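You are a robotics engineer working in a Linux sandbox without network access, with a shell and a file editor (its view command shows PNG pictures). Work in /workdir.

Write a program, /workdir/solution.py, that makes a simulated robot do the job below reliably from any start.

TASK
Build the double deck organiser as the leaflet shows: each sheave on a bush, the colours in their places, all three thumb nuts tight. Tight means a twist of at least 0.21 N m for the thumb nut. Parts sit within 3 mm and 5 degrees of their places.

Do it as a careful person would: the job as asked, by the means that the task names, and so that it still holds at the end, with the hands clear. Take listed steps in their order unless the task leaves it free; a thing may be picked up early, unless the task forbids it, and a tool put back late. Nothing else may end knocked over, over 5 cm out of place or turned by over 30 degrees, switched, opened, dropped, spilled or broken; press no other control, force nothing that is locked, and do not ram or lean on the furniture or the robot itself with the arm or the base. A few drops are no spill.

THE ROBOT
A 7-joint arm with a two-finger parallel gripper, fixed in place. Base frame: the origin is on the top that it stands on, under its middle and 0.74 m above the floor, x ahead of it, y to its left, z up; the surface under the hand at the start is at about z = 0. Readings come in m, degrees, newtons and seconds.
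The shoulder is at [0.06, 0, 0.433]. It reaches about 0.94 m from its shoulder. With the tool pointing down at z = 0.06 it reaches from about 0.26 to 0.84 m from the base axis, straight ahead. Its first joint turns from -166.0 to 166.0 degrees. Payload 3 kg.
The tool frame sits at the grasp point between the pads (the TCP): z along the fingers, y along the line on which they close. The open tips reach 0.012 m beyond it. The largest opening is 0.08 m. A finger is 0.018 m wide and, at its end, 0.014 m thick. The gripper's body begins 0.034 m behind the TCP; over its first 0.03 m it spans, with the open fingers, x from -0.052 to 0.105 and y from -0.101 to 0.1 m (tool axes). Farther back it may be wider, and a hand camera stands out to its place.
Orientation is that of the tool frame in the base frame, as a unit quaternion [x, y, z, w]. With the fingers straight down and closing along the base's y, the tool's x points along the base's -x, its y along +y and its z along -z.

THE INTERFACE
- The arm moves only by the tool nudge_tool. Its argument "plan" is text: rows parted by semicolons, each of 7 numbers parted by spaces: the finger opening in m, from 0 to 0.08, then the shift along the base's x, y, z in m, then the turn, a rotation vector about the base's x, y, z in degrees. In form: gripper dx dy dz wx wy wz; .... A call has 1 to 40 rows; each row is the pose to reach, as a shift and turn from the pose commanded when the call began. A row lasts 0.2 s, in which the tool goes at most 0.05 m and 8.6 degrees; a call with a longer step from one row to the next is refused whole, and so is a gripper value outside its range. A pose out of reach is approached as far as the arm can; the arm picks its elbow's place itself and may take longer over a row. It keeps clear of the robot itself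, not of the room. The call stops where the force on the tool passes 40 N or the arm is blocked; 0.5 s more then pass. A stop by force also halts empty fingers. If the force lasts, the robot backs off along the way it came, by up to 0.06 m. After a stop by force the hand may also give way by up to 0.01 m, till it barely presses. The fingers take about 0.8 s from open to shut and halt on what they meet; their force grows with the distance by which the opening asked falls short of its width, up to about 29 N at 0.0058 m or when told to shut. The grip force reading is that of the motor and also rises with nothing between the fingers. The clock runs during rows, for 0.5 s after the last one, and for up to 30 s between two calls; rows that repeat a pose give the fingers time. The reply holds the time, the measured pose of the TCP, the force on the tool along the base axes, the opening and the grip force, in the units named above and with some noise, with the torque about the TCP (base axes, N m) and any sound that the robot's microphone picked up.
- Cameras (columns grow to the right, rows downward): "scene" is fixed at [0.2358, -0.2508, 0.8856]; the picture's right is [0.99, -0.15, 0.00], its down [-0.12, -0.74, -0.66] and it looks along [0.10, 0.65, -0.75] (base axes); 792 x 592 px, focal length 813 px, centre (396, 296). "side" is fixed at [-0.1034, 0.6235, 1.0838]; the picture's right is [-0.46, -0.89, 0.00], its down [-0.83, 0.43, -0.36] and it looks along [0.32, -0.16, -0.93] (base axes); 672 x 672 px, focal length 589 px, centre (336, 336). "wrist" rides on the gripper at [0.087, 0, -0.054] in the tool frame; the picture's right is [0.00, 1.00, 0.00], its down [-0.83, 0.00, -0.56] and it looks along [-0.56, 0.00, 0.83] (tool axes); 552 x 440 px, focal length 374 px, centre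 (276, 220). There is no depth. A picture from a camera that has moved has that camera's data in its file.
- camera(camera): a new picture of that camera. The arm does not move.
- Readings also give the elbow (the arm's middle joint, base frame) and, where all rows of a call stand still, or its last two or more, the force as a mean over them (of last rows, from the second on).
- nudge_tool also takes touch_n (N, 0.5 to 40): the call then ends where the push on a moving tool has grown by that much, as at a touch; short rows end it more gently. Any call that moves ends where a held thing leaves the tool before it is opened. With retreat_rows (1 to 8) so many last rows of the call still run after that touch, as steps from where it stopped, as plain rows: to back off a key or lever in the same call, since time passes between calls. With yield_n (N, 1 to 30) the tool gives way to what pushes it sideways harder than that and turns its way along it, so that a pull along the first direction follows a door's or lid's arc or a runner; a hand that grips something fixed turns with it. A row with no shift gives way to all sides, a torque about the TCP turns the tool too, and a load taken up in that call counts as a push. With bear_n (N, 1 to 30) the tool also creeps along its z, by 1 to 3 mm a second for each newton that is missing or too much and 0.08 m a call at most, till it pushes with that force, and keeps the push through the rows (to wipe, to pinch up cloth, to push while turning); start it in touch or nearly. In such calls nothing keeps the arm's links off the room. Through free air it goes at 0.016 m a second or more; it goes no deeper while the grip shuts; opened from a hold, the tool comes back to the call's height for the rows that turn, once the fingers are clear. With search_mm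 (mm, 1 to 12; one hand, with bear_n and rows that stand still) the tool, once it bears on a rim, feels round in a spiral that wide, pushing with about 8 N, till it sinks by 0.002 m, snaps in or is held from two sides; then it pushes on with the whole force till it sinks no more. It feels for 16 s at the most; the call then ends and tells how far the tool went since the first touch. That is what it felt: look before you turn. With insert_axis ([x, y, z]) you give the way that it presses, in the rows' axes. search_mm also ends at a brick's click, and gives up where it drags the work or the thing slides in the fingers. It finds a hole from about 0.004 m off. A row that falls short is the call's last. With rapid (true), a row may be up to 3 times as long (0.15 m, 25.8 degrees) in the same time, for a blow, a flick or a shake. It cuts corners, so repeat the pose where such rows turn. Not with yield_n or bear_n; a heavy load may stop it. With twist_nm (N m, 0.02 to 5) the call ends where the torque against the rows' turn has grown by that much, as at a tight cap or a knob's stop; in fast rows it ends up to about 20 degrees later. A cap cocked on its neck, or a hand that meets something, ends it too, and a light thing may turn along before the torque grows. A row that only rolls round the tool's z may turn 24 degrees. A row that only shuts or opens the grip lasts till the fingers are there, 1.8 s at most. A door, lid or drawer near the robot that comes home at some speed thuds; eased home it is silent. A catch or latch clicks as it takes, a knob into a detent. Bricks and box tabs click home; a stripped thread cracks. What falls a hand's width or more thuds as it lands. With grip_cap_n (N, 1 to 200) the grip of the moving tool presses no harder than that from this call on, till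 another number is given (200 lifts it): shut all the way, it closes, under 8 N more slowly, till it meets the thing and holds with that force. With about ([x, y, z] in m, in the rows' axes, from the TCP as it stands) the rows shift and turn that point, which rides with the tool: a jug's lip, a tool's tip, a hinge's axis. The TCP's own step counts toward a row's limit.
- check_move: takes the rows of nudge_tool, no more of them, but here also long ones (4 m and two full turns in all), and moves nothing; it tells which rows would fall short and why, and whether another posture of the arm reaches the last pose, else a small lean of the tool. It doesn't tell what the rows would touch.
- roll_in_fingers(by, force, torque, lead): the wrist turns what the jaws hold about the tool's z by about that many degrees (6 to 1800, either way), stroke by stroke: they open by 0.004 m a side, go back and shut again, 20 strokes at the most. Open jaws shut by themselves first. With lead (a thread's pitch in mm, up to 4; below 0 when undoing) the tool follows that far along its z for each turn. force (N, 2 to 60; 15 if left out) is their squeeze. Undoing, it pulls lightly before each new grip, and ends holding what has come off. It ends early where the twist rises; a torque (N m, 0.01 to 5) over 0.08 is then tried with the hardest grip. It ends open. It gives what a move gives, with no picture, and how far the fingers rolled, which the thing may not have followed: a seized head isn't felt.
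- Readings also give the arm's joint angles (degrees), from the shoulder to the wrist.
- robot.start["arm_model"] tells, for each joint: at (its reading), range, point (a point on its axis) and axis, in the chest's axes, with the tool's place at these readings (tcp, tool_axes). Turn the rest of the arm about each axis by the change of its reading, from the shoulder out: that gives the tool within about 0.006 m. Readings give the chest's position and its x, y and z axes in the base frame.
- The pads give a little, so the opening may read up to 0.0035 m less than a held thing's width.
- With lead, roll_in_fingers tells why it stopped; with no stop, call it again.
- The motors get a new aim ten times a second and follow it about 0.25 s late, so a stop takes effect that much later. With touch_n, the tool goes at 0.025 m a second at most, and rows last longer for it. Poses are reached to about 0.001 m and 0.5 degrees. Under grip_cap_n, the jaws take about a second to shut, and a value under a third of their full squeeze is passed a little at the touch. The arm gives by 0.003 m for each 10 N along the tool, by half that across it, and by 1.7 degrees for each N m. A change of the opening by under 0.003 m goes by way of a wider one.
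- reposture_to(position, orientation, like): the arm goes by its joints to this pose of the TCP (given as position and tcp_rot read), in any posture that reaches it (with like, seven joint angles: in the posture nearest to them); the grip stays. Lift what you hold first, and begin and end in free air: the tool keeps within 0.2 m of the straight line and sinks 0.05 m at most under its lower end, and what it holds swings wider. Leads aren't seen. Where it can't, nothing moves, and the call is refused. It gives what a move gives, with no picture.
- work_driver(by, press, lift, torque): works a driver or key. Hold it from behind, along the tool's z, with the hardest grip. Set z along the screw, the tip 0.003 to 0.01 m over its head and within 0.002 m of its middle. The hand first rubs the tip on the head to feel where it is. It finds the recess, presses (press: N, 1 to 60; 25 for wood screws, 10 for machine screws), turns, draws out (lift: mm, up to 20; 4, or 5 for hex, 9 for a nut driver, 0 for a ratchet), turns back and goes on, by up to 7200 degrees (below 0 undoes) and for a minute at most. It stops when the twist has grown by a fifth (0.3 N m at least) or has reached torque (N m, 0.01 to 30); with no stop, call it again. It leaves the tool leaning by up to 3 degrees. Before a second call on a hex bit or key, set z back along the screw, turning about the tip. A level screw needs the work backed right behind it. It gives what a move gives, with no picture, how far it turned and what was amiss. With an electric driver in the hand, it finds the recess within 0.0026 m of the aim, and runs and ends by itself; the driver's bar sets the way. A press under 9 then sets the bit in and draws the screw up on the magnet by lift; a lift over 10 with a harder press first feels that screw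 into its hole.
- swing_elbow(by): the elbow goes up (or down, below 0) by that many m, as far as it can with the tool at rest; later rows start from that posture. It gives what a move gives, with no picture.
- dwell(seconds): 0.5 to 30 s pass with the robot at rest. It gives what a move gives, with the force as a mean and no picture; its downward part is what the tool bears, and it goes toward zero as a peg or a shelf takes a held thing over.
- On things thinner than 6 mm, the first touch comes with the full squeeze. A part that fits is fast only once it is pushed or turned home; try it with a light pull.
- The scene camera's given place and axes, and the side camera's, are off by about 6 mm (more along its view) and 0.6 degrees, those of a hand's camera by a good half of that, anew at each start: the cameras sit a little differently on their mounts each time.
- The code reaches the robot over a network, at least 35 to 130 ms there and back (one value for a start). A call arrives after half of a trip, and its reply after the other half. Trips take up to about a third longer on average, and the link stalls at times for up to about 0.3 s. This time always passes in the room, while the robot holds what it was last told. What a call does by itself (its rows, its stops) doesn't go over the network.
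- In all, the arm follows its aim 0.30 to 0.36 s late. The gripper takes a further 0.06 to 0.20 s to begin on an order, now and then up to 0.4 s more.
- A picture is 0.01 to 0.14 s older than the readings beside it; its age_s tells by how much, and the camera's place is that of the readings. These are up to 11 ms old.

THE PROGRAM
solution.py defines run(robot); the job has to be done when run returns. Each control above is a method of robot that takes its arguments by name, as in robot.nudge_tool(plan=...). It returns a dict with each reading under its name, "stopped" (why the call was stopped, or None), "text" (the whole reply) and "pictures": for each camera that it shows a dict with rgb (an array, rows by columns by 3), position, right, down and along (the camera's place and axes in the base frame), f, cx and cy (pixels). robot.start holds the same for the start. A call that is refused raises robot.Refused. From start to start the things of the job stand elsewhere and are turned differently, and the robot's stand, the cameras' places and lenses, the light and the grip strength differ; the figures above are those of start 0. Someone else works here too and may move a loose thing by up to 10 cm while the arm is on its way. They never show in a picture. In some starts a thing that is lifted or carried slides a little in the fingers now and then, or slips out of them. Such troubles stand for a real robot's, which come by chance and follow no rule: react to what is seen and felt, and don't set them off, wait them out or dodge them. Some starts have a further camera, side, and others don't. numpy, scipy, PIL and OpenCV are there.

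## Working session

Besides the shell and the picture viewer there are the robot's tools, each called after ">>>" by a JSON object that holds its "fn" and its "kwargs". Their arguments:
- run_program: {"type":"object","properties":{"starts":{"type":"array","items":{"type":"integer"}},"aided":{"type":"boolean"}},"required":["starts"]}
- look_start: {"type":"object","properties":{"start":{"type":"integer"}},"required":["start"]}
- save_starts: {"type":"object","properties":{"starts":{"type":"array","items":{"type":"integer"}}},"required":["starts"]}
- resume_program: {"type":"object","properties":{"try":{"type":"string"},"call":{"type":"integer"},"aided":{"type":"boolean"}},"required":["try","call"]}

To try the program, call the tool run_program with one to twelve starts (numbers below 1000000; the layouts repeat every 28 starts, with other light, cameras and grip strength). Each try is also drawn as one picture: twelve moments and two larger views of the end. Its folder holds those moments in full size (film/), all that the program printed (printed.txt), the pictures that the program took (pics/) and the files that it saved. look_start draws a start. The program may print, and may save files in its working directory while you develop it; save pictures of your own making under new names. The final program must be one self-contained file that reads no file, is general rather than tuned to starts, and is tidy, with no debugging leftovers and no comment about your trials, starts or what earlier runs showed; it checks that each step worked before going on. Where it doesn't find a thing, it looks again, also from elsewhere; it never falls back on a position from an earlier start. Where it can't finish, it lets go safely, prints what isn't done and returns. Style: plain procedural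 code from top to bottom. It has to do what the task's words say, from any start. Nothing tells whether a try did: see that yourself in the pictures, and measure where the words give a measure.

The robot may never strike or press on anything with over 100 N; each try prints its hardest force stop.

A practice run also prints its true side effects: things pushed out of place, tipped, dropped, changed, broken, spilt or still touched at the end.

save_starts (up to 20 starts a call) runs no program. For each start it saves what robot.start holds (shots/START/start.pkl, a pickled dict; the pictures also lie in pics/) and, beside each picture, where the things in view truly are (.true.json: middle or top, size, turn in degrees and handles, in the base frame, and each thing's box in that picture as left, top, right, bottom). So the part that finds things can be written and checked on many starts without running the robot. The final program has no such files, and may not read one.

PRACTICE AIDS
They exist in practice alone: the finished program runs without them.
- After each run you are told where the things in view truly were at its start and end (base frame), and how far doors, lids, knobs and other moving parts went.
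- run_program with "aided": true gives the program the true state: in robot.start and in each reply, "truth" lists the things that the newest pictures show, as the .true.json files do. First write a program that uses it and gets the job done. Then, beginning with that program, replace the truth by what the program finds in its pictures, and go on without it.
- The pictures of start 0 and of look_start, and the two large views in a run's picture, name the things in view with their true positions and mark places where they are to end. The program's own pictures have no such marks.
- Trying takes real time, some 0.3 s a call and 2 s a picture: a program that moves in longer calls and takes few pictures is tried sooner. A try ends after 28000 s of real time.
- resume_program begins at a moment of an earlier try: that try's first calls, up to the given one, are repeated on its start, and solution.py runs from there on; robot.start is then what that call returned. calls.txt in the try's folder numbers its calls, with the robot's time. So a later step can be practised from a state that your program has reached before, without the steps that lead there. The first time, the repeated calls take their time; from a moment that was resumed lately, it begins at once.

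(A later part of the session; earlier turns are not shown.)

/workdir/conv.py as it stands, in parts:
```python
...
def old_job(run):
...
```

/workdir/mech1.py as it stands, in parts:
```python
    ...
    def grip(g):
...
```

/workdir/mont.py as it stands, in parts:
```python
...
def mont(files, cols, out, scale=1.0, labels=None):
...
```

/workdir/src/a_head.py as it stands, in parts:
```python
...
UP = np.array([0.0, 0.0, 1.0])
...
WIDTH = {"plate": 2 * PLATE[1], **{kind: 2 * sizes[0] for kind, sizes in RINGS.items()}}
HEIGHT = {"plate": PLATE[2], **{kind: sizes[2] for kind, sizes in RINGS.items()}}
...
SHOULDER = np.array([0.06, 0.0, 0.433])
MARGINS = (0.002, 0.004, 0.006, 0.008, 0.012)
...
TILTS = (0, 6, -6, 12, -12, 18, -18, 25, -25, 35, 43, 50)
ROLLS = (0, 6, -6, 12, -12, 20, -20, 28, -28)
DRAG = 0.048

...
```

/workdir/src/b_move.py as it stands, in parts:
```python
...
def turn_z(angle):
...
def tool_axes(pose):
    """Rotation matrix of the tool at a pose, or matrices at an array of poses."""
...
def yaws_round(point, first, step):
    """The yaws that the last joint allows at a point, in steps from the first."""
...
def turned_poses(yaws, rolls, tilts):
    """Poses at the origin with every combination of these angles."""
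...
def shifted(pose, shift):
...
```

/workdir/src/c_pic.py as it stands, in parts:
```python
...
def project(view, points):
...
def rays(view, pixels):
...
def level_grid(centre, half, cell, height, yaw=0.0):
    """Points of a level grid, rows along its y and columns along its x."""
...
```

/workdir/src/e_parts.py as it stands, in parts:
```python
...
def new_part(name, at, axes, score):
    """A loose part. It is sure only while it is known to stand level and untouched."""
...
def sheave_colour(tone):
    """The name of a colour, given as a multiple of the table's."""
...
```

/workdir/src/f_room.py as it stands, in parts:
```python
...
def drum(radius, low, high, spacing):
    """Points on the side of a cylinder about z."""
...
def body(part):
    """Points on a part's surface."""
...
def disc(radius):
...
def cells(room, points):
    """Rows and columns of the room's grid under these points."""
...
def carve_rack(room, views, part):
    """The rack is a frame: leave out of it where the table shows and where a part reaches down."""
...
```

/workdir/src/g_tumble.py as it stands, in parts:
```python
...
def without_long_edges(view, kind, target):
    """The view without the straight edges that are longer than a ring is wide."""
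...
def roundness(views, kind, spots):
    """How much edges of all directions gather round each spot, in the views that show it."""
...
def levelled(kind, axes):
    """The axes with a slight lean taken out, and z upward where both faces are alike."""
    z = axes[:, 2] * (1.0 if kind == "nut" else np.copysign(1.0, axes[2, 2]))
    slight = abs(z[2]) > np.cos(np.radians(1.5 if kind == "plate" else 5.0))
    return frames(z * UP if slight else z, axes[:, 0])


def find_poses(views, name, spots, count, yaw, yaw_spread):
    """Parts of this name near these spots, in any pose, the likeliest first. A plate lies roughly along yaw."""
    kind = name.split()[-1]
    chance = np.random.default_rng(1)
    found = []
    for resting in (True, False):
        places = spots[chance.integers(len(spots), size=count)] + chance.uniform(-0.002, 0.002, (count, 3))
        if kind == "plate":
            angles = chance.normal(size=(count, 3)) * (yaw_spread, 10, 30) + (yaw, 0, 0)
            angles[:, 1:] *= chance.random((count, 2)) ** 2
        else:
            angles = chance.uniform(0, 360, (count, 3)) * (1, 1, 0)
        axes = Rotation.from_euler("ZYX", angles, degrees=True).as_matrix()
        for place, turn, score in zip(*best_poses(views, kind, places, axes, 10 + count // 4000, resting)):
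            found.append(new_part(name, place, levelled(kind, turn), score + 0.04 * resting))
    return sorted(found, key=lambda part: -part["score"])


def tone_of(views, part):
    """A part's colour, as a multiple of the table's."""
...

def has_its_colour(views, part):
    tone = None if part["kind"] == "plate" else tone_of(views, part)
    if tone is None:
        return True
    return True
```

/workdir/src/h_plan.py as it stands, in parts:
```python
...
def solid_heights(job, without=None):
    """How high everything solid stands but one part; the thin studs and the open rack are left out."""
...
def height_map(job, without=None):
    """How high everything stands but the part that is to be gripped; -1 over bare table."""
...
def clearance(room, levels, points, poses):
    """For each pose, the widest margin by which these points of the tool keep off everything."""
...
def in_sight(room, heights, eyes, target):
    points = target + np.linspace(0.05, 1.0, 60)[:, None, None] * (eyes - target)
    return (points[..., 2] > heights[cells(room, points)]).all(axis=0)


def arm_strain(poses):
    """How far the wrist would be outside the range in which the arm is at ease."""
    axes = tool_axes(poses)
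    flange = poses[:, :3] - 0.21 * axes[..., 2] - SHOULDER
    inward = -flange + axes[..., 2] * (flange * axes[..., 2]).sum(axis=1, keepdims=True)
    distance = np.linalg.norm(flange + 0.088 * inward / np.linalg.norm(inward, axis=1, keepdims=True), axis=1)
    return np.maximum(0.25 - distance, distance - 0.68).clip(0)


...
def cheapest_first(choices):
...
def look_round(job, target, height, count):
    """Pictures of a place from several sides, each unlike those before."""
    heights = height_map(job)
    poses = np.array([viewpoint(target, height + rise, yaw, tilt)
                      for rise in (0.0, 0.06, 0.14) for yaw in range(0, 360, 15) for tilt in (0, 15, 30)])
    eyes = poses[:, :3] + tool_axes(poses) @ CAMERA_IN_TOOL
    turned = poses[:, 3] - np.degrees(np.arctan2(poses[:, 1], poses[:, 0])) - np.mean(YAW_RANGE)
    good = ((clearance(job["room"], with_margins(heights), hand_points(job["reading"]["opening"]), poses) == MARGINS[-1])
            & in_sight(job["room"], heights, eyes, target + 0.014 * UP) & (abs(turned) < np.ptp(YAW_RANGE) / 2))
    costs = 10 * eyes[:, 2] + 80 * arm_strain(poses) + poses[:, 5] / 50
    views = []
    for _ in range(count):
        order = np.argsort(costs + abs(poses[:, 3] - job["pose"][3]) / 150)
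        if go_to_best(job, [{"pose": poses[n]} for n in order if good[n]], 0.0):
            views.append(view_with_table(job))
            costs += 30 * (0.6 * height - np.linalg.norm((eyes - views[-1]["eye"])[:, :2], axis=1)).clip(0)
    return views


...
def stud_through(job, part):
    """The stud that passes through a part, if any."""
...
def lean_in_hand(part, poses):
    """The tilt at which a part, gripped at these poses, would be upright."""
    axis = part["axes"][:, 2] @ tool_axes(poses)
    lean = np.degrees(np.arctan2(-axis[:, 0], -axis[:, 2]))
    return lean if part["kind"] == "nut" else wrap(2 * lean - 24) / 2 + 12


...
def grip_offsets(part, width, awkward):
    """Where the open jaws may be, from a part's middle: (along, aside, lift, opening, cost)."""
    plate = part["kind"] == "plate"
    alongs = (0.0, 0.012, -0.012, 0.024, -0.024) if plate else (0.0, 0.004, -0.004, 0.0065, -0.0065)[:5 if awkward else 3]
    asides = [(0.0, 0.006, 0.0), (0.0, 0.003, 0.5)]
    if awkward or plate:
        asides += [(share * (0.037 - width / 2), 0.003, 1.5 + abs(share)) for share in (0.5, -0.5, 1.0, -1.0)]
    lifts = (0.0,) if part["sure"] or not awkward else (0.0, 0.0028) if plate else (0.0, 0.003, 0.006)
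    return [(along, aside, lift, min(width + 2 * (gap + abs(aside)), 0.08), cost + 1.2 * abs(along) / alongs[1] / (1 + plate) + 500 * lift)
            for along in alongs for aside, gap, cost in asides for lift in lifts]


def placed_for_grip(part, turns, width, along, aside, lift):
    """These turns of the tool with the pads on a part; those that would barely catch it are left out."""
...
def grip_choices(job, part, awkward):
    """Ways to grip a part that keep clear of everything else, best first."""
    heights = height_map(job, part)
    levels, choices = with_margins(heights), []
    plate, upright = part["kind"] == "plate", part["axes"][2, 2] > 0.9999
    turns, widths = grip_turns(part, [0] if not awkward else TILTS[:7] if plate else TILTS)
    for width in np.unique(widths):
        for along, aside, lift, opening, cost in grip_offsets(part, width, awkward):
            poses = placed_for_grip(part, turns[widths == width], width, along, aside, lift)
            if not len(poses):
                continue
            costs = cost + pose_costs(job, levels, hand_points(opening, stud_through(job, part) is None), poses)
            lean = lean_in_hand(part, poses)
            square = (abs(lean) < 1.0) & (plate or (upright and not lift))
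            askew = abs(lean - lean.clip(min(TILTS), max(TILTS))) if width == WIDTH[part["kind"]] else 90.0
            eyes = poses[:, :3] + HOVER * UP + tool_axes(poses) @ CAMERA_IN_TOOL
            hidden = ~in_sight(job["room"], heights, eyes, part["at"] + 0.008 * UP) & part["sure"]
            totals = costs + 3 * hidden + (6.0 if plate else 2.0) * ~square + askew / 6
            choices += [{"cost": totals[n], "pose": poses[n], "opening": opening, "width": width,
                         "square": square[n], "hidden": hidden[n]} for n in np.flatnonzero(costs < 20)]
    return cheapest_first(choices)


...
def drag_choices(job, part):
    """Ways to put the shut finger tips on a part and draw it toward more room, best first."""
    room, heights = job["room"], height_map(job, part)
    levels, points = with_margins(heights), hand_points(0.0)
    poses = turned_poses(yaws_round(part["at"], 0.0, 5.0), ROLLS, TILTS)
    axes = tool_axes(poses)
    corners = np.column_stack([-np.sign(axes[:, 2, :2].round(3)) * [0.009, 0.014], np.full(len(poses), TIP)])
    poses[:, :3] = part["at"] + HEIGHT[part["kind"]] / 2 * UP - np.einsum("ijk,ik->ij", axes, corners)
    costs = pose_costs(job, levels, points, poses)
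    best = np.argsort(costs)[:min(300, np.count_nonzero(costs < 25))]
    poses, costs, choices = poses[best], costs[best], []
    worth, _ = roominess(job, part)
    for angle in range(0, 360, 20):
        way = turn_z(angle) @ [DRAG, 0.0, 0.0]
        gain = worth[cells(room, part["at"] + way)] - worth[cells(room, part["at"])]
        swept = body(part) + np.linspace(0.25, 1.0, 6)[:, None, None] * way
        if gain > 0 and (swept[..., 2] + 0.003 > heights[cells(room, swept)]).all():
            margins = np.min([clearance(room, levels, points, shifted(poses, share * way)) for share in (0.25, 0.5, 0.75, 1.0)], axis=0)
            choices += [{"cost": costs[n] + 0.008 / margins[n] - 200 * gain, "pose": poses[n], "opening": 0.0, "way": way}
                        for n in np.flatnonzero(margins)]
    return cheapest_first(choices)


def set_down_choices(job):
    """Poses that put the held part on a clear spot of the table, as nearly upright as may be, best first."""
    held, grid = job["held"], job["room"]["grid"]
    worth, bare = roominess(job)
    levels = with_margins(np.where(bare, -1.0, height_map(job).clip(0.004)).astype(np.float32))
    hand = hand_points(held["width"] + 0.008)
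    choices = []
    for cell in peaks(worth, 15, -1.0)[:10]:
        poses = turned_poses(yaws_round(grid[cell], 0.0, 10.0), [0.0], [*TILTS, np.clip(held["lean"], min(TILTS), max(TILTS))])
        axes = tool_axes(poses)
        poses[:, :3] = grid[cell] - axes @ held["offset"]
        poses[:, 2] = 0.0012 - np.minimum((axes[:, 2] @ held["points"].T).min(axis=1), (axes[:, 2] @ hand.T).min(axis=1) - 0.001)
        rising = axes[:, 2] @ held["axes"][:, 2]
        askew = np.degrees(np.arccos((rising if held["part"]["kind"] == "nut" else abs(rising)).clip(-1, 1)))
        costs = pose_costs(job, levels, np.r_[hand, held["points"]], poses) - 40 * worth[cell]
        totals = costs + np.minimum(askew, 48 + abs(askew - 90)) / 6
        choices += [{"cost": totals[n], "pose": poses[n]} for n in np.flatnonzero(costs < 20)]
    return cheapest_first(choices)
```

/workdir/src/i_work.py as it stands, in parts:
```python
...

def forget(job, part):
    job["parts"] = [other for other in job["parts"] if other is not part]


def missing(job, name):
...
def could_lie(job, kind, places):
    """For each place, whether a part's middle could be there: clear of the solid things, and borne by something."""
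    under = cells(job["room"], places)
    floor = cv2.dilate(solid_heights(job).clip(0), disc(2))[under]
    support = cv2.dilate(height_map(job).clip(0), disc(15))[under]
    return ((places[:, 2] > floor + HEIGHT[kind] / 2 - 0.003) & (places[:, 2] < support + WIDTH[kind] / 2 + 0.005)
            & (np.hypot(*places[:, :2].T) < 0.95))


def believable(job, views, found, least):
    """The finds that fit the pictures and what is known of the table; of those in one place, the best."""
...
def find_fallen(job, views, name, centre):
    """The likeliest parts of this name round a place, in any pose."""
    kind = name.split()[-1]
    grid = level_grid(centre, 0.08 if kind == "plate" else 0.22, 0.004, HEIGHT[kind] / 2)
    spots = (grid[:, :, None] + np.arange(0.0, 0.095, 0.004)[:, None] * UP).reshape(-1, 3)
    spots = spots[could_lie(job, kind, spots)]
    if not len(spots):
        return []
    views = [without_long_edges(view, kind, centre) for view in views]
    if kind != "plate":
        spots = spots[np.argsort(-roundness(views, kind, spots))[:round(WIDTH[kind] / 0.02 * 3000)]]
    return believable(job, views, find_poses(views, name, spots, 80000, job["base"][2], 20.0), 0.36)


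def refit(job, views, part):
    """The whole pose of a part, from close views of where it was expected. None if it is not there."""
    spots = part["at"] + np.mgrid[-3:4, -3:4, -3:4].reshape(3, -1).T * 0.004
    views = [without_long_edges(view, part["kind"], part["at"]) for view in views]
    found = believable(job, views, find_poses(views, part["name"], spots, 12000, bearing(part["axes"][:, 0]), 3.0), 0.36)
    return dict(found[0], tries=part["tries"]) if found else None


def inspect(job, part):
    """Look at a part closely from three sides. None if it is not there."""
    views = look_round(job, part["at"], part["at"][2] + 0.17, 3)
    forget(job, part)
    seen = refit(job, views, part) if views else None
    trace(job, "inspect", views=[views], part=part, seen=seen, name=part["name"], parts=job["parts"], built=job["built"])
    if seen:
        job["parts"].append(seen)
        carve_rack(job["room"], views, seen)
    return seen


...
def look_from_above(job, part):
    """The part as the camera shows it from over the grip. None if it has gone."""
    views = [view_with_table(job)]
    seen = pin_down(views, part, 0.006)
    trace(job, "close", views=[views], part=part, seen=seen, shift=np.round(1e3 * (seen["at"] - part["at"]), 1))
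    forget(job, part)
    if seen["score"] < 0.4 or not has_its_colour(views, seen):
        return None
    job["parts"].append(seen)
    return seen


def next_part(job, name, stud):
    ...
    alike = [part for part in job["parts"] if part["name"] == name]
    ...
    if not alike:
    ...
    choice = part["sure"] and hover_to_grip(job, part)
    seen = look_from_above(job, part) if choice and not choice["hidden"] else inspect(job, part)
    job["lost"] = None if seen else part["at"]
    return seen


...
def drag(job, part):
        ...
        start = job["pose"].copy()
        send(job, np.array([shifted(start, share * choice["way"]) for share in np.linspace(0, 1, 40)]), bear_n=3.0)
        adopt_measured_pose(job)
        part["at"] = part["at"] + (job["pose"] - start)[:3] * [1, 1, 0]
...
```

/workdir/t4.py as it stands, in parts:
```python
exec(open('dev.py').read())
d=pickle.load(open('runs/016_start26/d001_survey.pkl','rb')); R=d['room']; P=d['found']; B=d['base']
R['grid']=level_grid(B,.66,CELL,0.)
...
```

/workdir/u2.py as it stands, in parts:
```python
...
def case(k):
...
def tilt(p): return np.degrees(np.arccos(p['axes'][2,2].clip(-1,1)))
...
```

```bash
cd /workdir; python3 - <<'E'
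p='src/g_tumble.py'; s=open(p).read()
s=s[:s.index("def has_its_colour")]+'''def has_its_colour(views, part):
    tone = None if part["kind"] == "plate" else tone_of(views, part)
    if tone is None:
        return True
    red, green, blue = tone
    return {"bush": green > 1.5 * blue and red > green,
            "nut": 0.85 * blue < green < 1.4 * blue and 0.85 * green < red < 2.0 * green,
            "white sheave": sheave_colour(tone / 0.7) == "white",
            "black sheave": sheave_colour(tone) == "black"}.get(part["name"], sheave_colour(tone) in part["name"])
'''
open(p,'w').write(s)
p='src/h_plan.py'; s=open(p).read()
s=s.replace('''    costs = 10 * eyes[:, 2] + 80 * arm_strain(poses) + poses[:, 5] / 50
''','''    hidden = np.mean([~in_sight(job["room"], heights, eyes, target + point) for point in drum(0.008, 0, 0, 0.007)], axis=0)
    costs = 10 * eyes[:, 2] + 80 * arm_strain(poses) + poses[:, 5] / 50 + 2 * hidden
''')
s=s.replace('''    points = target + np.linspace(0.05, 1.0, 60)[:, None, None] * (eyes - target)''','''    points = target + np.geomspace(0.02, 1.0, 80)[:, None, None] * (eyes - target)''')
s=s.replace('''def arm_strain(poses):''','''def without_hidden(room, heights, view, height):
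    """The view without the pixels in which something higher hides what lies at this height."""
    rows, columns = view["free"].shape
    ways = rays(view, np.mgrid[0:columns:2, 0:rows:2].T.reshape(-1, 2))
    ways /= ways[:, 2:].clip(None, -0.05)
    hidden = np.any([heights[cells(room, view["eye"] + ways * (level - view["eye"][2]))] > level
                     for level in height + np.arange(0.005, 0.075, 0.003)], axis=0)
    hidden = cv2.resize(np.uint8(hidden).reshape(-1, (columns + 1) // 2), (columns, rows))
    return dict(view, free=view["free"] & (hidden == 0))


def arm_strain(poses):''')
open(p,'w').write(s)
p='src/i_work.py'; s=open(p).read()
s=s.replace('''    views = [without_long_edges(view, part["kind"], part["at"]) for view in views]
''','''    views = [without_hidden(job["room"], solid_heights(job), without_long_edges(view, part["kind"], part["at"]), part["at"][2])
             for view in views]
''')
s=s.replace('''    views = look_round(job, part["at"], part["at"][2] + 0.17, 3)
    forget(job, part)
''','''    forget(job, part)
    views = look_round(job, part["at"], part["at"][2] + 0.17, 3)
''')
s=s.replace('''    """The part as the camera shows it from over the grip. None if it has gone."""''','''    """The part as the camera shows it from over the grip. None unless that is plainly it."""''')
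s=s.replace('''    forget(job, part)
    if seen["score"] < 0.4 or not has_its_colour(views, seen):
        return None
''','''    if seen["score"] < 0.55 or not has_its_colour(views, seen):
        return None
    forget(job, part)
''')
s=s.replace('''    seen = look_from_above(job, part) if choice and not choice["hidden"] else inspect(job, part)
''','''    seen = (choice and not choice["hidden"] and look_from_above(job, part)) or inspect(job, part)
''')
open(p,'w').write(s)
E
cat > u3.py <<'E'
from u2 import *
ims=[];lab=[]
for k in [1,14,25,26,34,22,27,39,44,42,36,16][int(sys.argv[1])::2]:
    d,job,far,near,t,c=case(k); kind=d['name'].split()[-1]
    start=new_part(d['name'],c+[.003,-.002,0],turn_z(t['yaw']),0)
    s=refit(job,near,start); 
    V=[without_long_edges(v,kind,np.r_[d['place'][:2],.008]) for v in far]
    f=find_poses(V,d['name'],c[None],6000,0,3)[0]; f0=find_poses(far,d['name'],c[None],6000,0,3)[0]
    grid = level_grid(d['place'], 0.22, 0.004, HEIGHT[kind] / 2)
    spots = (grid[:, :, None] + np.arange(0.0, 0.095, 0.004)[:, None] * UP).reshape(-1, 3); spots = spots[could_lie(job, kind, spots)]
    spots=spots[np.argsort(-roundness(V,kind,spots))]; rank=np.flatnonzero(np.linalg.norm(spots-c,axis=1)<.005)[:1]
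    F=find_fallen(job,far,d['name'],np.r_[d['place'][:2],0.008])
    print(k,d['name'],t['tilt'],'near',s and ('%.2f'%s['score'],np.round(1e3*(s['at']-c)).astype(int).tolist(),round(tilt(s))),'far %.2f (%.2f)'%(f['score'],f0['score']),'seed',rank,could_lie(job,kind,c[None]),
      [(round(p['score'],2),round(1e3*np.linalg.norm(p['at']-c))) for p in F[:4]],flush=True)
    sel=[p for p in F if np.linalg.norm(p['at']-c)>.012][:3]
    ims=[];lab=[]
    for p,l in [(c,f'{k}')]+[(p['at'],'%.2f z%.0f'%(p['score'],1e3*p['at'][2])) for p in sel]:
        for v in far:
            px=project(v,p); ims.append(cv2.getRectSubPix(v['rgb'][...,::-1].copy(),(60,60),tuple(map(float,px)))); lab.append(l if v is far[0] else '')
    mont(ims,12,f'v/fp{k}.png',1.7,lab)
E
export OMP_NUM_THREADS=1; (python3 u3.py 0 & python3 u3.py 1; wait); python3 -c "
from mont import mont
mont([f'v/fp{k}.png' for k in [1,14,25,26,34,22,27,39,44,42,36,16]],1,'v/fp.png',1.0,['']*12)"
```

```text
1 bush 94 near ('0.48', [0, -1, 1], 84) far 0.41 (0.52) seed [284] [ True] [(0.41, 1)]
14 bush 90 near ('0.60', [-2, 3, 3], 56) far 0.55 (0.57) seed [21] [ True] [(0.55, 3)]
25 bush 90 near ('0.52', [0, 0, 0], 90) far 0.51 (0.58) seed [4] [ True] [(0.51, 5), (0.45, 98)]
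26 bush 90 near ('0.55', [0, -1, 0], 86) far 0.44 (0.50) seed [117] [ True] [(0.43, 3)]
34 bush 90 near ('0.58', [-3, 1, 5], 55) far 0.51 (0.56) seed [211] [ True] [(0.51, 4)]
22 nut 95 near ('0.41', [3, 2, 1], 78) far 0.42 (0.53) seed [358] [False] [(0.61, 72)]
27 nut 90 near ('0.49', [0, 0, 0], 90) far 0.36 (0.42) seed [1328] [ True] [(0.38, 75), (0.37, 224)]
39 blue sheave 90 near ('0.62', [-1, 0, 0], 90) far 0.62 (0.64) seed [12088] [ True] []
44 red sheave 39 near None far 0.84 (0.87) seed [] [False] [(0.45, 98), (0.39, 19), (0.37, 6)]
42 nut 137 near ('0.49', [0, 0, 0], 142) far 0.49 (0.55) seed [344] [ True] [(0.49, 4), (0.44, 108), (0.44, 109), (0.42, 103)]
36 green sheave 129 near ('0.50', [-2, 0, -1], 57) far 0.53 (0.63) seed [3706] [ True] [(0.47, 5)]
16 nut 94 near ('0.54', [1, 1, 0], 90) far 0.25 (0.26) seed [79380] [ True] [(0.6, 79), (0.37, 498), (0.37, 318)]
```

View /workdir/v/fp.png

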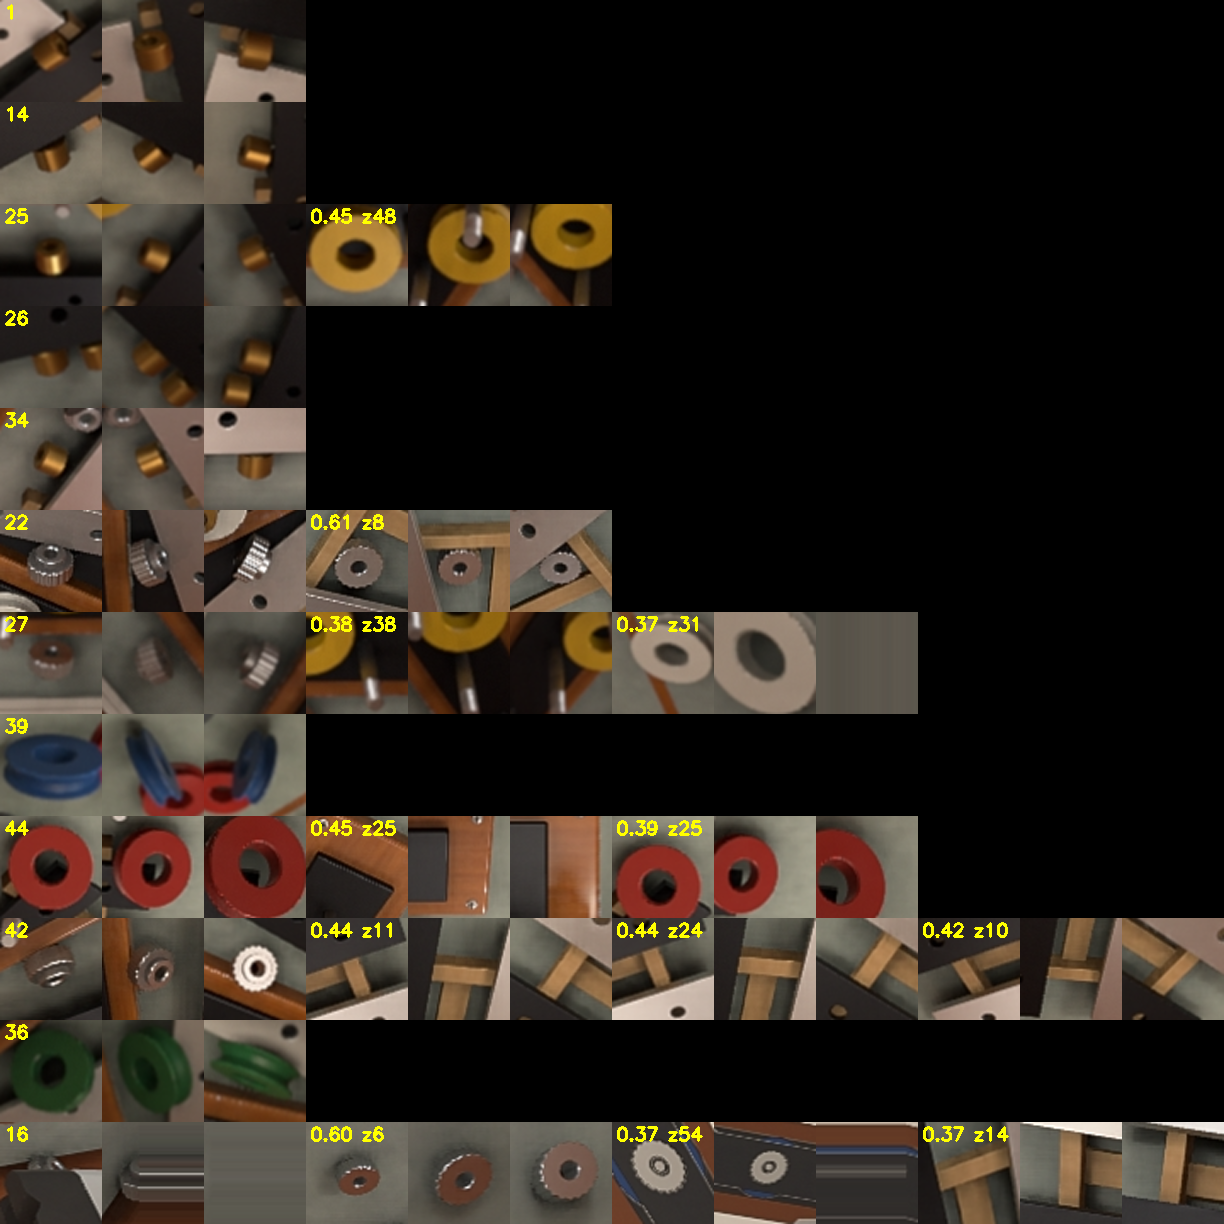

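```bash
cd /workdir; python3 - <<'E'
p='src/i_work.py'; s=open(p).read()
s=s.replace('floor = cv2.dilate(solid_heights(job).clip(0), disc(2))[under]','floor = solid_heights(job).clip(0)[under]')
s=s.replace('''[:round(WIDTH[kind] / 0.02 * 3000)]]
    return believable(job, views, find_poses(views, name, spots, 80000, job["base"][2], 20.0), 0.36)''','''[:{"bush": 3000, "nut": 5000, "sheave": 15000}[kind]]]
    count = min(40000 + 10 * len(spots), 160000)
    return believable(job, views, find_poses(views, name, spots, count, job["base"][2], 20.0), 0.3)''')
s=s.replace('3.0), 0.36)','3.0), 0.4)')
open(p,'w').write(s)
p='src/g_tumble.py'; s=open(p).read()
s=s.replace('else 5.0))','else 7.0))').replace('score + 0.04 * resting','score * (1.15 if resting else 1.0)')
open(p,'w').write(s)
E
cat > u4.py <<'E'
from u2 import *
def show(c): return c and {a:(np.round(b[3:]).astype(int).tolist()+[round(1e3*b[2])] if a=='pose' else np.round(b,3)) for a,b in c.items() if a not in('hidden',)}
for k in range(int(sys.argv[1]), len(cases), 2):
    d,job,far,near,t,c=case(k); t0=time.time()
    s=refit(job,near,new_part(d['name'],c+[.003,-.002,0],turn_z(t['yaw']),0))
    if not s: print(k,'none'); continue
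    job['parts'].append(s); carve_rack(job['room'],near,s); t0=time.time()
    C=[x for x in grip_choices(job,s,False) if x['cost']<5.5 and x['square']] or grip_choices(job,s,True); t1=time.time()
    out=f"{k} {d['name'][:6]} T{t['tilt']} fit {tilt(s):.0f} {np.round(1e3*(s['at']-c)).astype(int).tolist()} stud {stud_through(job,s)} "
    if C:
        x=C[0]; A=tool_axes(x['pose']); off=(s['at']-x['pose'][:3])@A*[1,0,1]
        out+=f"grip c{x['cost']:.0f} {np.round(x['pose'][3:]).astype(int).tolist()} w{1e3*x['width']:.0f} o{1e3*x['opening']:.0f} off{np.round(1e3*off).astype(int).tolist()} sq{int(x['square'])}"
        if not x['square']:
            forget(job,s)
            job['held']={"part":s,"offset":off,"axes":A.T@s['axes'],"width":x['width'],"points":(body(s)-s['at'])@A+off,"lean":lean_in_hand(s,x['pose'][None])[0]}
            D=set_down_choices(job)
            out+=f" lean {job['held']['lean']:.0f} -> "+(f"tilt {D[0]['pose'][5]:.0f} z{1e3*D[0]['pose'][2]:.0f} askew {np.degrees(np.arccos((tool_axes(D[0]['pose'])@job['held']['axes'])[2,2].clip(-1,1))):.0f}" if D else 'NO SPOT')
    else:
        D=drag_choices(job,s); out+='DRAG '+(f"{np.round(D[0]['pose'][3:]).astype(int).tolist()} c{D[0]['cost']:.0f} {D[0]['way']}" if D else 'NONE')
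    print(out,'t%.0f/%.0f'%(t1-t0,time.time()-t1),flush=True)
E
export OMP_NUM_THREADS=1; (python3 u4.py 0 > v/o0.txt 2>&1 & python3 u4.py 1 > v/o1.txt 2>&1; wait); cat v/o0.txt v/o1.txt | sort -n
```

```text
0 middle T177 fit 3 [0, 0, 0] stud None DRAG [165, 0, -6] c0 [-0.008 -0.047  0.   ] t1/4
1 bush T94 fit 84 [0, -1, 1] stud None grip c28 [177, 6, 43] w15 o21 off[-6, 0, 12] sq0 lean 47 -> tilt 0 z24 askew 93 t6/2
2 black  T0 fit 0 [-1, 0, 0] stud None grip c7 [27, 0, 0] w50 o62 off[0, 0, 14] sq0 lean 0 -> tilt 0 z22 askew 0 t32/2
3 nut T0 fit 0 [0, 1, -1] stud None grip c19 [181, 0, 35] w28 o40 off[-1, 0, 19] sq0 lean -35 -> tilt 35 z25 askew 0 t32/2
4 cover  T0 fit 0 [0, -1, -1] stud None grip c3 [80, 0, 0] w40 o52 off[-24, 0, 9] sq1 t0/0
5 middle T0 fit 0 [0, 0, 0] stud None grip c3 [80, 0, 0] w40 o52 off[-24, 0, 9] sq1 t0/0
6 bush T90 fit 90 [1, -1, 0] stud None DRAG [15, 6, -6] c2 [0.008 0.047 0.   ] t4/4
7 yellow T0 fit 0 [0, 0, -1] stud None grip c7 [47, 0, 0] w50 o62 off[0, 0, 14] sq0 lean 0 -> tilt 0 z22 askew 0 t27/2
8 bush T0 fit 0 [0, 0, -1] stud None grip c8 [121, 0, 0] w20 o32 off[0, 0, 11] sq0 lean 0 -> tilt 0 z19 askew 0 t25/1
9 black  T180 fit 0 [0, -1, 0] stud None DRAG NONE t24/2
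10 nut T0 fit 0 [0, 0, -1] stud None grip c6 [48, 0, 0] w28 o40 off[0, 0, 11] sq0 lean -0 -> tilt 0 z20 askew 0 t24/2
11 bush T180 fit 0 [0, 0, -1] stud None grip c16 [-34, 0, -25] w20 o26 off[8, 0, 14] sq0 lean 25 -> tilt -25 z25 askew 0 t24/2
12 middle T0 fit 0 [1, 0, 0] stud None DRAG [30, 0, 6] c-2 [-0.045  0.016  0.   ] t1/5
13 red sh T29 fit 30 [0, 0, 0] stud None grip c12 [83, 3, -18] w50 o68 off[2, 0, 12] sq0 lean -12 -> tilt 12 z19 askew 0 t5/2
14 bush T90 fit 90 [0, 0, 0] stud None DRAG [20, -6, -18] c3 [ 0.024 -0.042  0.   ] t3/3
15 nut T0 fit 0 [1, 0, 0] stud None grip c8 [0, 0, -12] w28 o40 off[-3, 0, 10] sq0 lean 12 -> tilt -12 z18 askew 0 t22/1
16 nut T94 fit 90 [1, 1, 0] stud None DRAG NONE t4/2
17 bush T90 fit 90 [0, 0, 0] stud None grip c9 [157, 0, 43] w20 o32 off[-2, 0, 9] sq0 lean 47 -> tilt -25 z19 askew 22 t2/1
18 middle T11 fit 11 [1, 0, 0] stud None grip c17 [93, -11, 1] w40 o46 off[0, 0, 11] sq0 lean -1 -> tilt 0 z18 askew 1 t1/2
19 bush T90 fit 90 [0, 0, 0] stud None grip c11 [210, 0, 43] w20 o32 off[2, 0, 13] sq0 lean 47 -> tilt -25 z25 askew 22 t2/1
20 blue s T179 fit 0 [0, 0, -1] stud None grip c6 [79, 0, 0] w50 o62 off[0, 0, 11] sq0 lean 0 -> tilt 0 z19 askew 0 t14/1
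21 yellow T26 fit 26 [0, 0, 0] stud None grip c12 [-24, 12, 0] w50 o62 off[-6, 0, 12] sq0 lean -24 -> tilt 25 z22 askew 1 t7/1
22 nut T95 fit 104 [-1, -1, 2] stud None DRAG NONE t2/1
23 yellow T0 fit 0 [0, 0, 0] stud None grip c10 [106, 0, 0] w50 o68 off[0, 0, 8] sq1 t16/0
24 middle T0 fit 0 [-1, 0, 0] stud None DRAG [10, 0, 0] c2 [-0.008 -0.047  0.   ] t1/2
25 bush T90 fit 90 [0, 0, 0] stud None grip c13 [2, 0, 12] w20 o32 off[6, 0, 8] sq0 lean 78 -> tilt 12 z18 askew 90 t3/2
26 bush T90 fit 56 [-3, 2, 3] stud None DRAG NONE t1/1
27 nut T90 fit 90 [0, 0, 0] stud None grip c14 [174, 0, 18] w28 o40 off[-5, 0, 8] sq0 lean 72 -> tilt 18 z24 askew 90 t3/2
28 nut T0 fit 0 [0, 0, -1] stud None grip c6 [103, 0, 0] w28 o40 off[0, 0, 11] sq0 lean -0 -> tilt 0 z20 askew 0 t22/1
29 blue s T23 fit 24 [0, 0, 0] stud None grip c4 [1, 2, 0] w50 o62 off[0, 0, 6] sq0 lean -24 -> tilt 25 z17 askew 1 t14/2
30 red sh T19 fit 18 [-1, 0, 0] stud None DRAG NONE t17/2
31 middle T0 fit 0 [0, 0, 0] stud None grip c10 [91, 0, 0] w40 o52 off[0, 0, 11] sq1 t1/0
32 yellow T50 fit 48 [0, -1, 1] stud None grip c8 [179, 0, 0] w50 o62 off[0, 0, 9] sq0 lean 48 -> tilt -25 z26 askew 23 t6/2
33 none
34 bush T90 fit 55 [-3, 1, 5] stud None DRAG NONE t3/3
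35 middle T0 fit 0 [-1, 0, 0] stud None grip c10 [77, 0, 0] w40 o52 off[-12, 0, 11] sq1 t1/0
36 green  T129 fit 57 [-2, 0, -1] stud None grip c13 [-12, 0, 6] w50 o62 off[6, 0, 7] sq0 lean 51 -> tilt -25 z27 askew 26 t5/1
37 bush T11 fit 10 [-1, 0, 0] stud None grip c9 [1, 8, 0] w20 o32 off[6, 0, 6] sq0 lean 6 -> tilt -6 z15 askew 0 t24/1
38 yellow T154 fit 27 [0, 0, 0] stud None grip c7 [212, -3, -6] w50 o56 off[4, 0, 6] sq0 lean 33 -> tilt -25 z18 askew 8 t10/2
39 blue s T90 fit 90 [-1, 0, 0] stud None grip c10 [111, 0, 43] w50 o62 off[-4, 0, 10] sq0 lean 47 -> tilt -25 z25 askew 158 t4/2
40 bush T0 fit 0 [0, 0, -1] stud None grip c8 [0, 0, 12] w20 o32 off[3, 0, 10] sq0 lean -12 -> tilt 12 z18 askew 0 t23/1
41 bush T0 fit 0 [1, -1, -1] stud None grip c11 [99, 0, 6] w20 o32 off[3, 0, 15] sq0 lean -6 -> tilt 6 z23 askew 0 t23/2
42 nut T137 fit 142 [0, 0, 0] stud None grip c25 [1, 4, -6] w28 o40 off[-5, 0, 5] sq0 lean 148 -> tilt -25 z19 askew 123 t8/1
43 bush T90 fit 90 [0, 0, 0] stud None grip c9 [121, 0, 12] w20 o32 off[0, 0, 7] sq0 lean 78 -> tilt 12 z18 askew 90 t4/1
44 red sh T39 fit 39 [0, 0, 0] stud None grip c15 [-34, 0, 18] w50 o62 off[2, 0, 13] sq0 lean 21 -> tilt -18 z22 askew 3 t7/1
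45 white  T19 fit 20 [0, 0, 0] stud None grip c4 [-32, -2, 0] w50 o62 off[0, 0, 6] sq0 lean 20 -> tilt -18 z16 askew 2 t15/2
46 yellow T0 fit 0 [1, 0, 0] stud None grip c5 [-6, 0, 0] w50 o62 off[4, 0, 8] sq1 t0/0
```

```bash
cd /workdir; python3 - <<'E'
p='src/h_plan.py'; s=open(p).read()
s=s.replace("np.arctan2(-axis[:, 0], -axis[:, 2])","np.arctan2(axis[:, 0], -axis[:, 2])")
s=s.replace("(upright and not lift))","(upright and lift < 0.004))")
s=s.replace('''    return [(along, aside, lift, min(width + 2 * (gap + abs(aside)), 0.08), cost + 1.2 * abs(along) / alongs[1] / (1 + plate) + 500 * lift)
            for along in alongs for aside, gap, cost in asides for lift in lifts]''','''    return sorted((cost + (50 if plate else 300) * abs(along) + 900 * lift, along, aside, lift, min(width + 2 * (gap + abs(aside)), 0.08))
                  for along in alongs for aside, gap, cost in asides for lift in lifts)''')
s=s.replace('''from a part's middle: (along, aside, lift, opening, cost)."""''','''from a part's middle: (cost, along, aside, lift, opening), best first."""''')
s=s.replace('''        for along, aside, lift, opening, cost in grip_offsets(part, width, awkward):
            poses = placed_for_grip(part, turns[widths == width], width, along, aside, lift)
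            if not len(poses):
''','''        for cost, along, aside, lift, opening in grip_offsets(part, width, awkward):
            poses = placed_for_grip(part, turns[widths == width], width, along, aside, lift)
            if not len(poses) or sum(choice["cost"] < cost + 4 for choice in choices) > 30:
''')
open(p,'w').write(s)
E
cat > u5.py <<'E'
from u2 import *
ims=[]
for k in [9,30,16,26,6,12]:
    d,job,far,near,t,c=case(k)
    s=refit(job,near,new_part(d['name'],c+[.003,-.002,0],turn_z(t['yaw']),0)); job['parts'].append(s); carve_rack(job['room'],near,s)
    H=height_map(job,s); r,cc=cells(job['room'],s['at']); im=cv2.applyColorMap((H[r-50:r+50,cc-50:cc+50].clip(-.005,.04)*5000+30).astype(np.uint8),cv2.COLORMAP_JET)
    rr,c2=cells(job['room'],body(s)); im[rr-r+50,c2-cc+50]=255
    ims+=[cv2.resize(im[::-1],(300,300),interpolation=0)]
    v=near[0]; ims.append(cv2.getRectSubPix(v['rgb'][...,::-1].copy(),(300,300),tuple(map(float,project(v,c)))))
mont(ims,4,'v/a.png',1.0)
E
python3 u5.py
```

```text
(no output)
```

View /workdir/v/a.png

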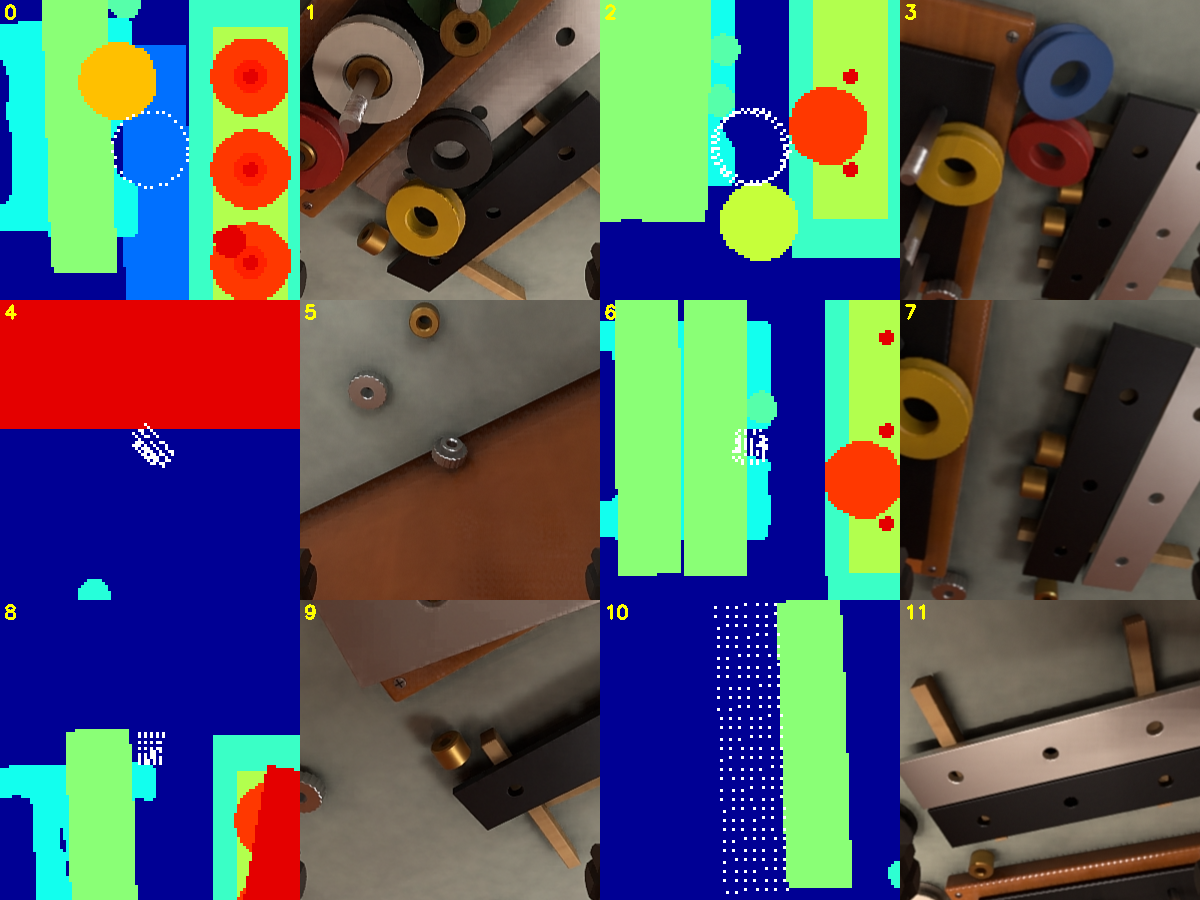

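```bash
cd /workdir; python3 - <<'E'
p='src/h_plan.py'; s=open(p).read()
s=s.replace("turned_poses(yaws_round(part[\"at\"], 0.0, 5.0), ROLLS, TILTS)","turned_poses(yaws_round(part[\"at\"], 0.0, 5.0), ROLLS, TILTS + STEEP_TILTS)")
s=s.replace('''    poses[:, :3] = part["at"] + HEIGHT[part["kind"]] / 2 * UP - np.einsum("ijk,ik->ij", axes, corners)
''','''    rise = min(HEIGHT[part["kind"]] / max(abs(part["axes"][2, 2]), 0.01), WIDTH[part["kind"]]) / 2
    poses[:, :3] = part["at"] + rise * UP - np.einsum("ijk,ik->ij", axes, corners)
''')
a=s.index("    for angle in range(0, 360, 20):"); b=s.index("def set_down_choices")
s=s[:a]+'''    for angle in job["base"][2] + np.arange(0, 360, 22.5):
        margins = MARGINS[-1]
        for length in DRAGS[:2] if part["kind"] == "plate" else DRAGS:
            way = turn_z(angle) @ [length, 0.0, 0.0]
            moved = 0.9 * body(part) + 0.1 * part["at"] + way
            if (moved[:, 2] + 0.003 < heights[cells(room, moved)]).any():
                break
            margins = np.minimum(margins, clearance(room, levels, points, shifted(poses, way)))
            gain = worth[cells(room, part["at"] + way)] - worth[cells(room, part["at"])] + 0.3 * length
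            choices += [{"cost": costs[n] + 0.008 / margins[n] - 200 * gain, "pose": poses[n], "opening": 0.0, "way": way}
                        for n in np.flatnonzero(margins)]
    return cheapest_first(choices)


'''+s[b:]
s=s.replace("[:min(300, np","[:min(250, np")
open(p,'w').write(s)
p='src/a_head.py'; s=open(p).read()
s=s.replace("DRAG = 0.048","STEEP_TILTS = (-32, -38, -44, 58, 66)  # with the finger tips on top of a part\nDRAGS = (0.012, 0.024, 0.036, 0.048)")
open(p,'w').write(s)
p='src/i_work.py'; s=open(p).read()
s=s.replace("np.linspace(0, 1, 40)]), bear_n=3.0)","np.linspace(0, 1, 40)]),\n             bear_n=3.0, insert_axis=[0.0, 0.0, -1.0])")
open(p,'w').write(s)
E
cat > u6.py <<'E'
from u2 import *
import dev
def wrist(poses):
    axes = tool_axes(poses); flange = poses[:, :3] - 0.21 * axes[..., 2] - SHOULDER
    inward = -flange + axes[..., 2] * (flange * axes[..., 2]).sum(axis=1, keepdims=True)
    return np.linalg.norm(flange + 0.088 * inward / np.linalg.norm(inward, axis=1, keepdims=True), axis=1)
def rep(job,s):
    C=grip_choices(job,s,True); D=drag_choices(job,s)
    for n,L in (('grip',C),('drag',D)):
        print('  ',n,len(L),[(round(x['cost'],1),np.round(x['pose'][3:]).astype(int).tolist(),round(wrist(x['pose'][None])[0],3),np.round(1e3*x.get('way',0)).tolist()) for x in L[:2]])
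    return D
for run,at in (('runs/016_start26',[.694,-.536]),('runs/017_start4',[.513,.686])):
    job=old_job(run); s=min(job['parts'],key=lambda p:np.linalg.norm(p['at'][:2]-at))
    for _ in range(3):
        print(run,s['name'],s['at']); D=rep(job,s)
        if not D: break
        s['at']=s['at']+D[0]['way']
for k in (16,12,14,34):
    d,job,far,near,t,c=case(k)
    s=refit(job,near,new_part(d['name'],c+[.003,-.002,0],turn_z(t['yaw']),0)); job['parts'].append(s); carve_rack(job['room'],near,s); print(k,s['name'],tilt(s)); rep(job,s)
E
time python3 u6.py 2>&1 | sed 's/np.float64//g'
```

```text
runs/016_start26 bush [ 0.693 -0.535  0.007]
   grip 0 []
   drag 0 []
runs/017_start4 nut [0.513 0.686 0.007]
   grip 11 [((11.2), [80, 0, 0], (0.754), 0.0), ((12.4), [85, 0, 0], (0.753), 0.0)]
   drag 37 [((4.4), [80, -28, -6], (0.73), [-48.0, 0.0, 0.0]), ((6.8), [80, -28, -6], (0.73), [-36.0, 0.0, 0.0])]
runs/017_start4 nut [0.465 0.686 0.007]
   grip 223 [((6.8), [85, 0, 0], (0.739), 0.0), ((6.8), [90, 0, 0], (0.739), 0.0)]
   drag 2276 [((-4.6), [85, -28, -12], (0.69), [-44.0, -18.0, 0.0]), ((-4.4), [95, -20, -12], (0.691), [-44.0, -18.0, 0.0])]
runs/017_start4 nut [0.421 0.668 0.007]
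   grip 127 [((3.3), [100, 0, 0], (0.702), 0.0), ((3.3), [105, 0, 0], (0.702), 0.0)]
   drag 9299 [((-0.5), [125, -20, 6], (0.664), [-0.0, -48.0, 0.0]), ((-0.5), [120, -20, 0], (0.663), [-0.0, -48.0, 0.0])]
16 nut 90.0
   grip 0 []
   drag 227 [((-7.9), [260, 6, 66], (0.629), [0.0, -48.0, 0.0]), ((-7.6), [255, 6, 66], (0.624), [0.0, -48.0, 0.0])]
12 middle plate 8.102757220463912e-05
   grip 0 []
   drag 4500 [((0.7), [30, 0, 6], (0.422), [0.0, -24.0, 0.0]), ((0.7), [25, 0, 6], (0.421), [0.0, -24.0, 0.0])]
14 bush 90.0
   grip 0 []
   drag 4606 [((-2.3), [15, -6, -12], (0.455), [18.0, -44.0, 0.0]), ((-2.3), [10, -6, -12], (0.457), [18.0, -44.0, 0.0])]
34 bush 54.50303409640111
   grip 0 []
   drag 3346 [((0.2), [180, 0, 6], (0.449), [22.0, -9.0, 0.0]), ((0.2), [0, 0, -6], (0.449), [22.0, 9.0, 0.0])]
real	1m28.850s
user	1m29.464s
sys	0m1.570s
```

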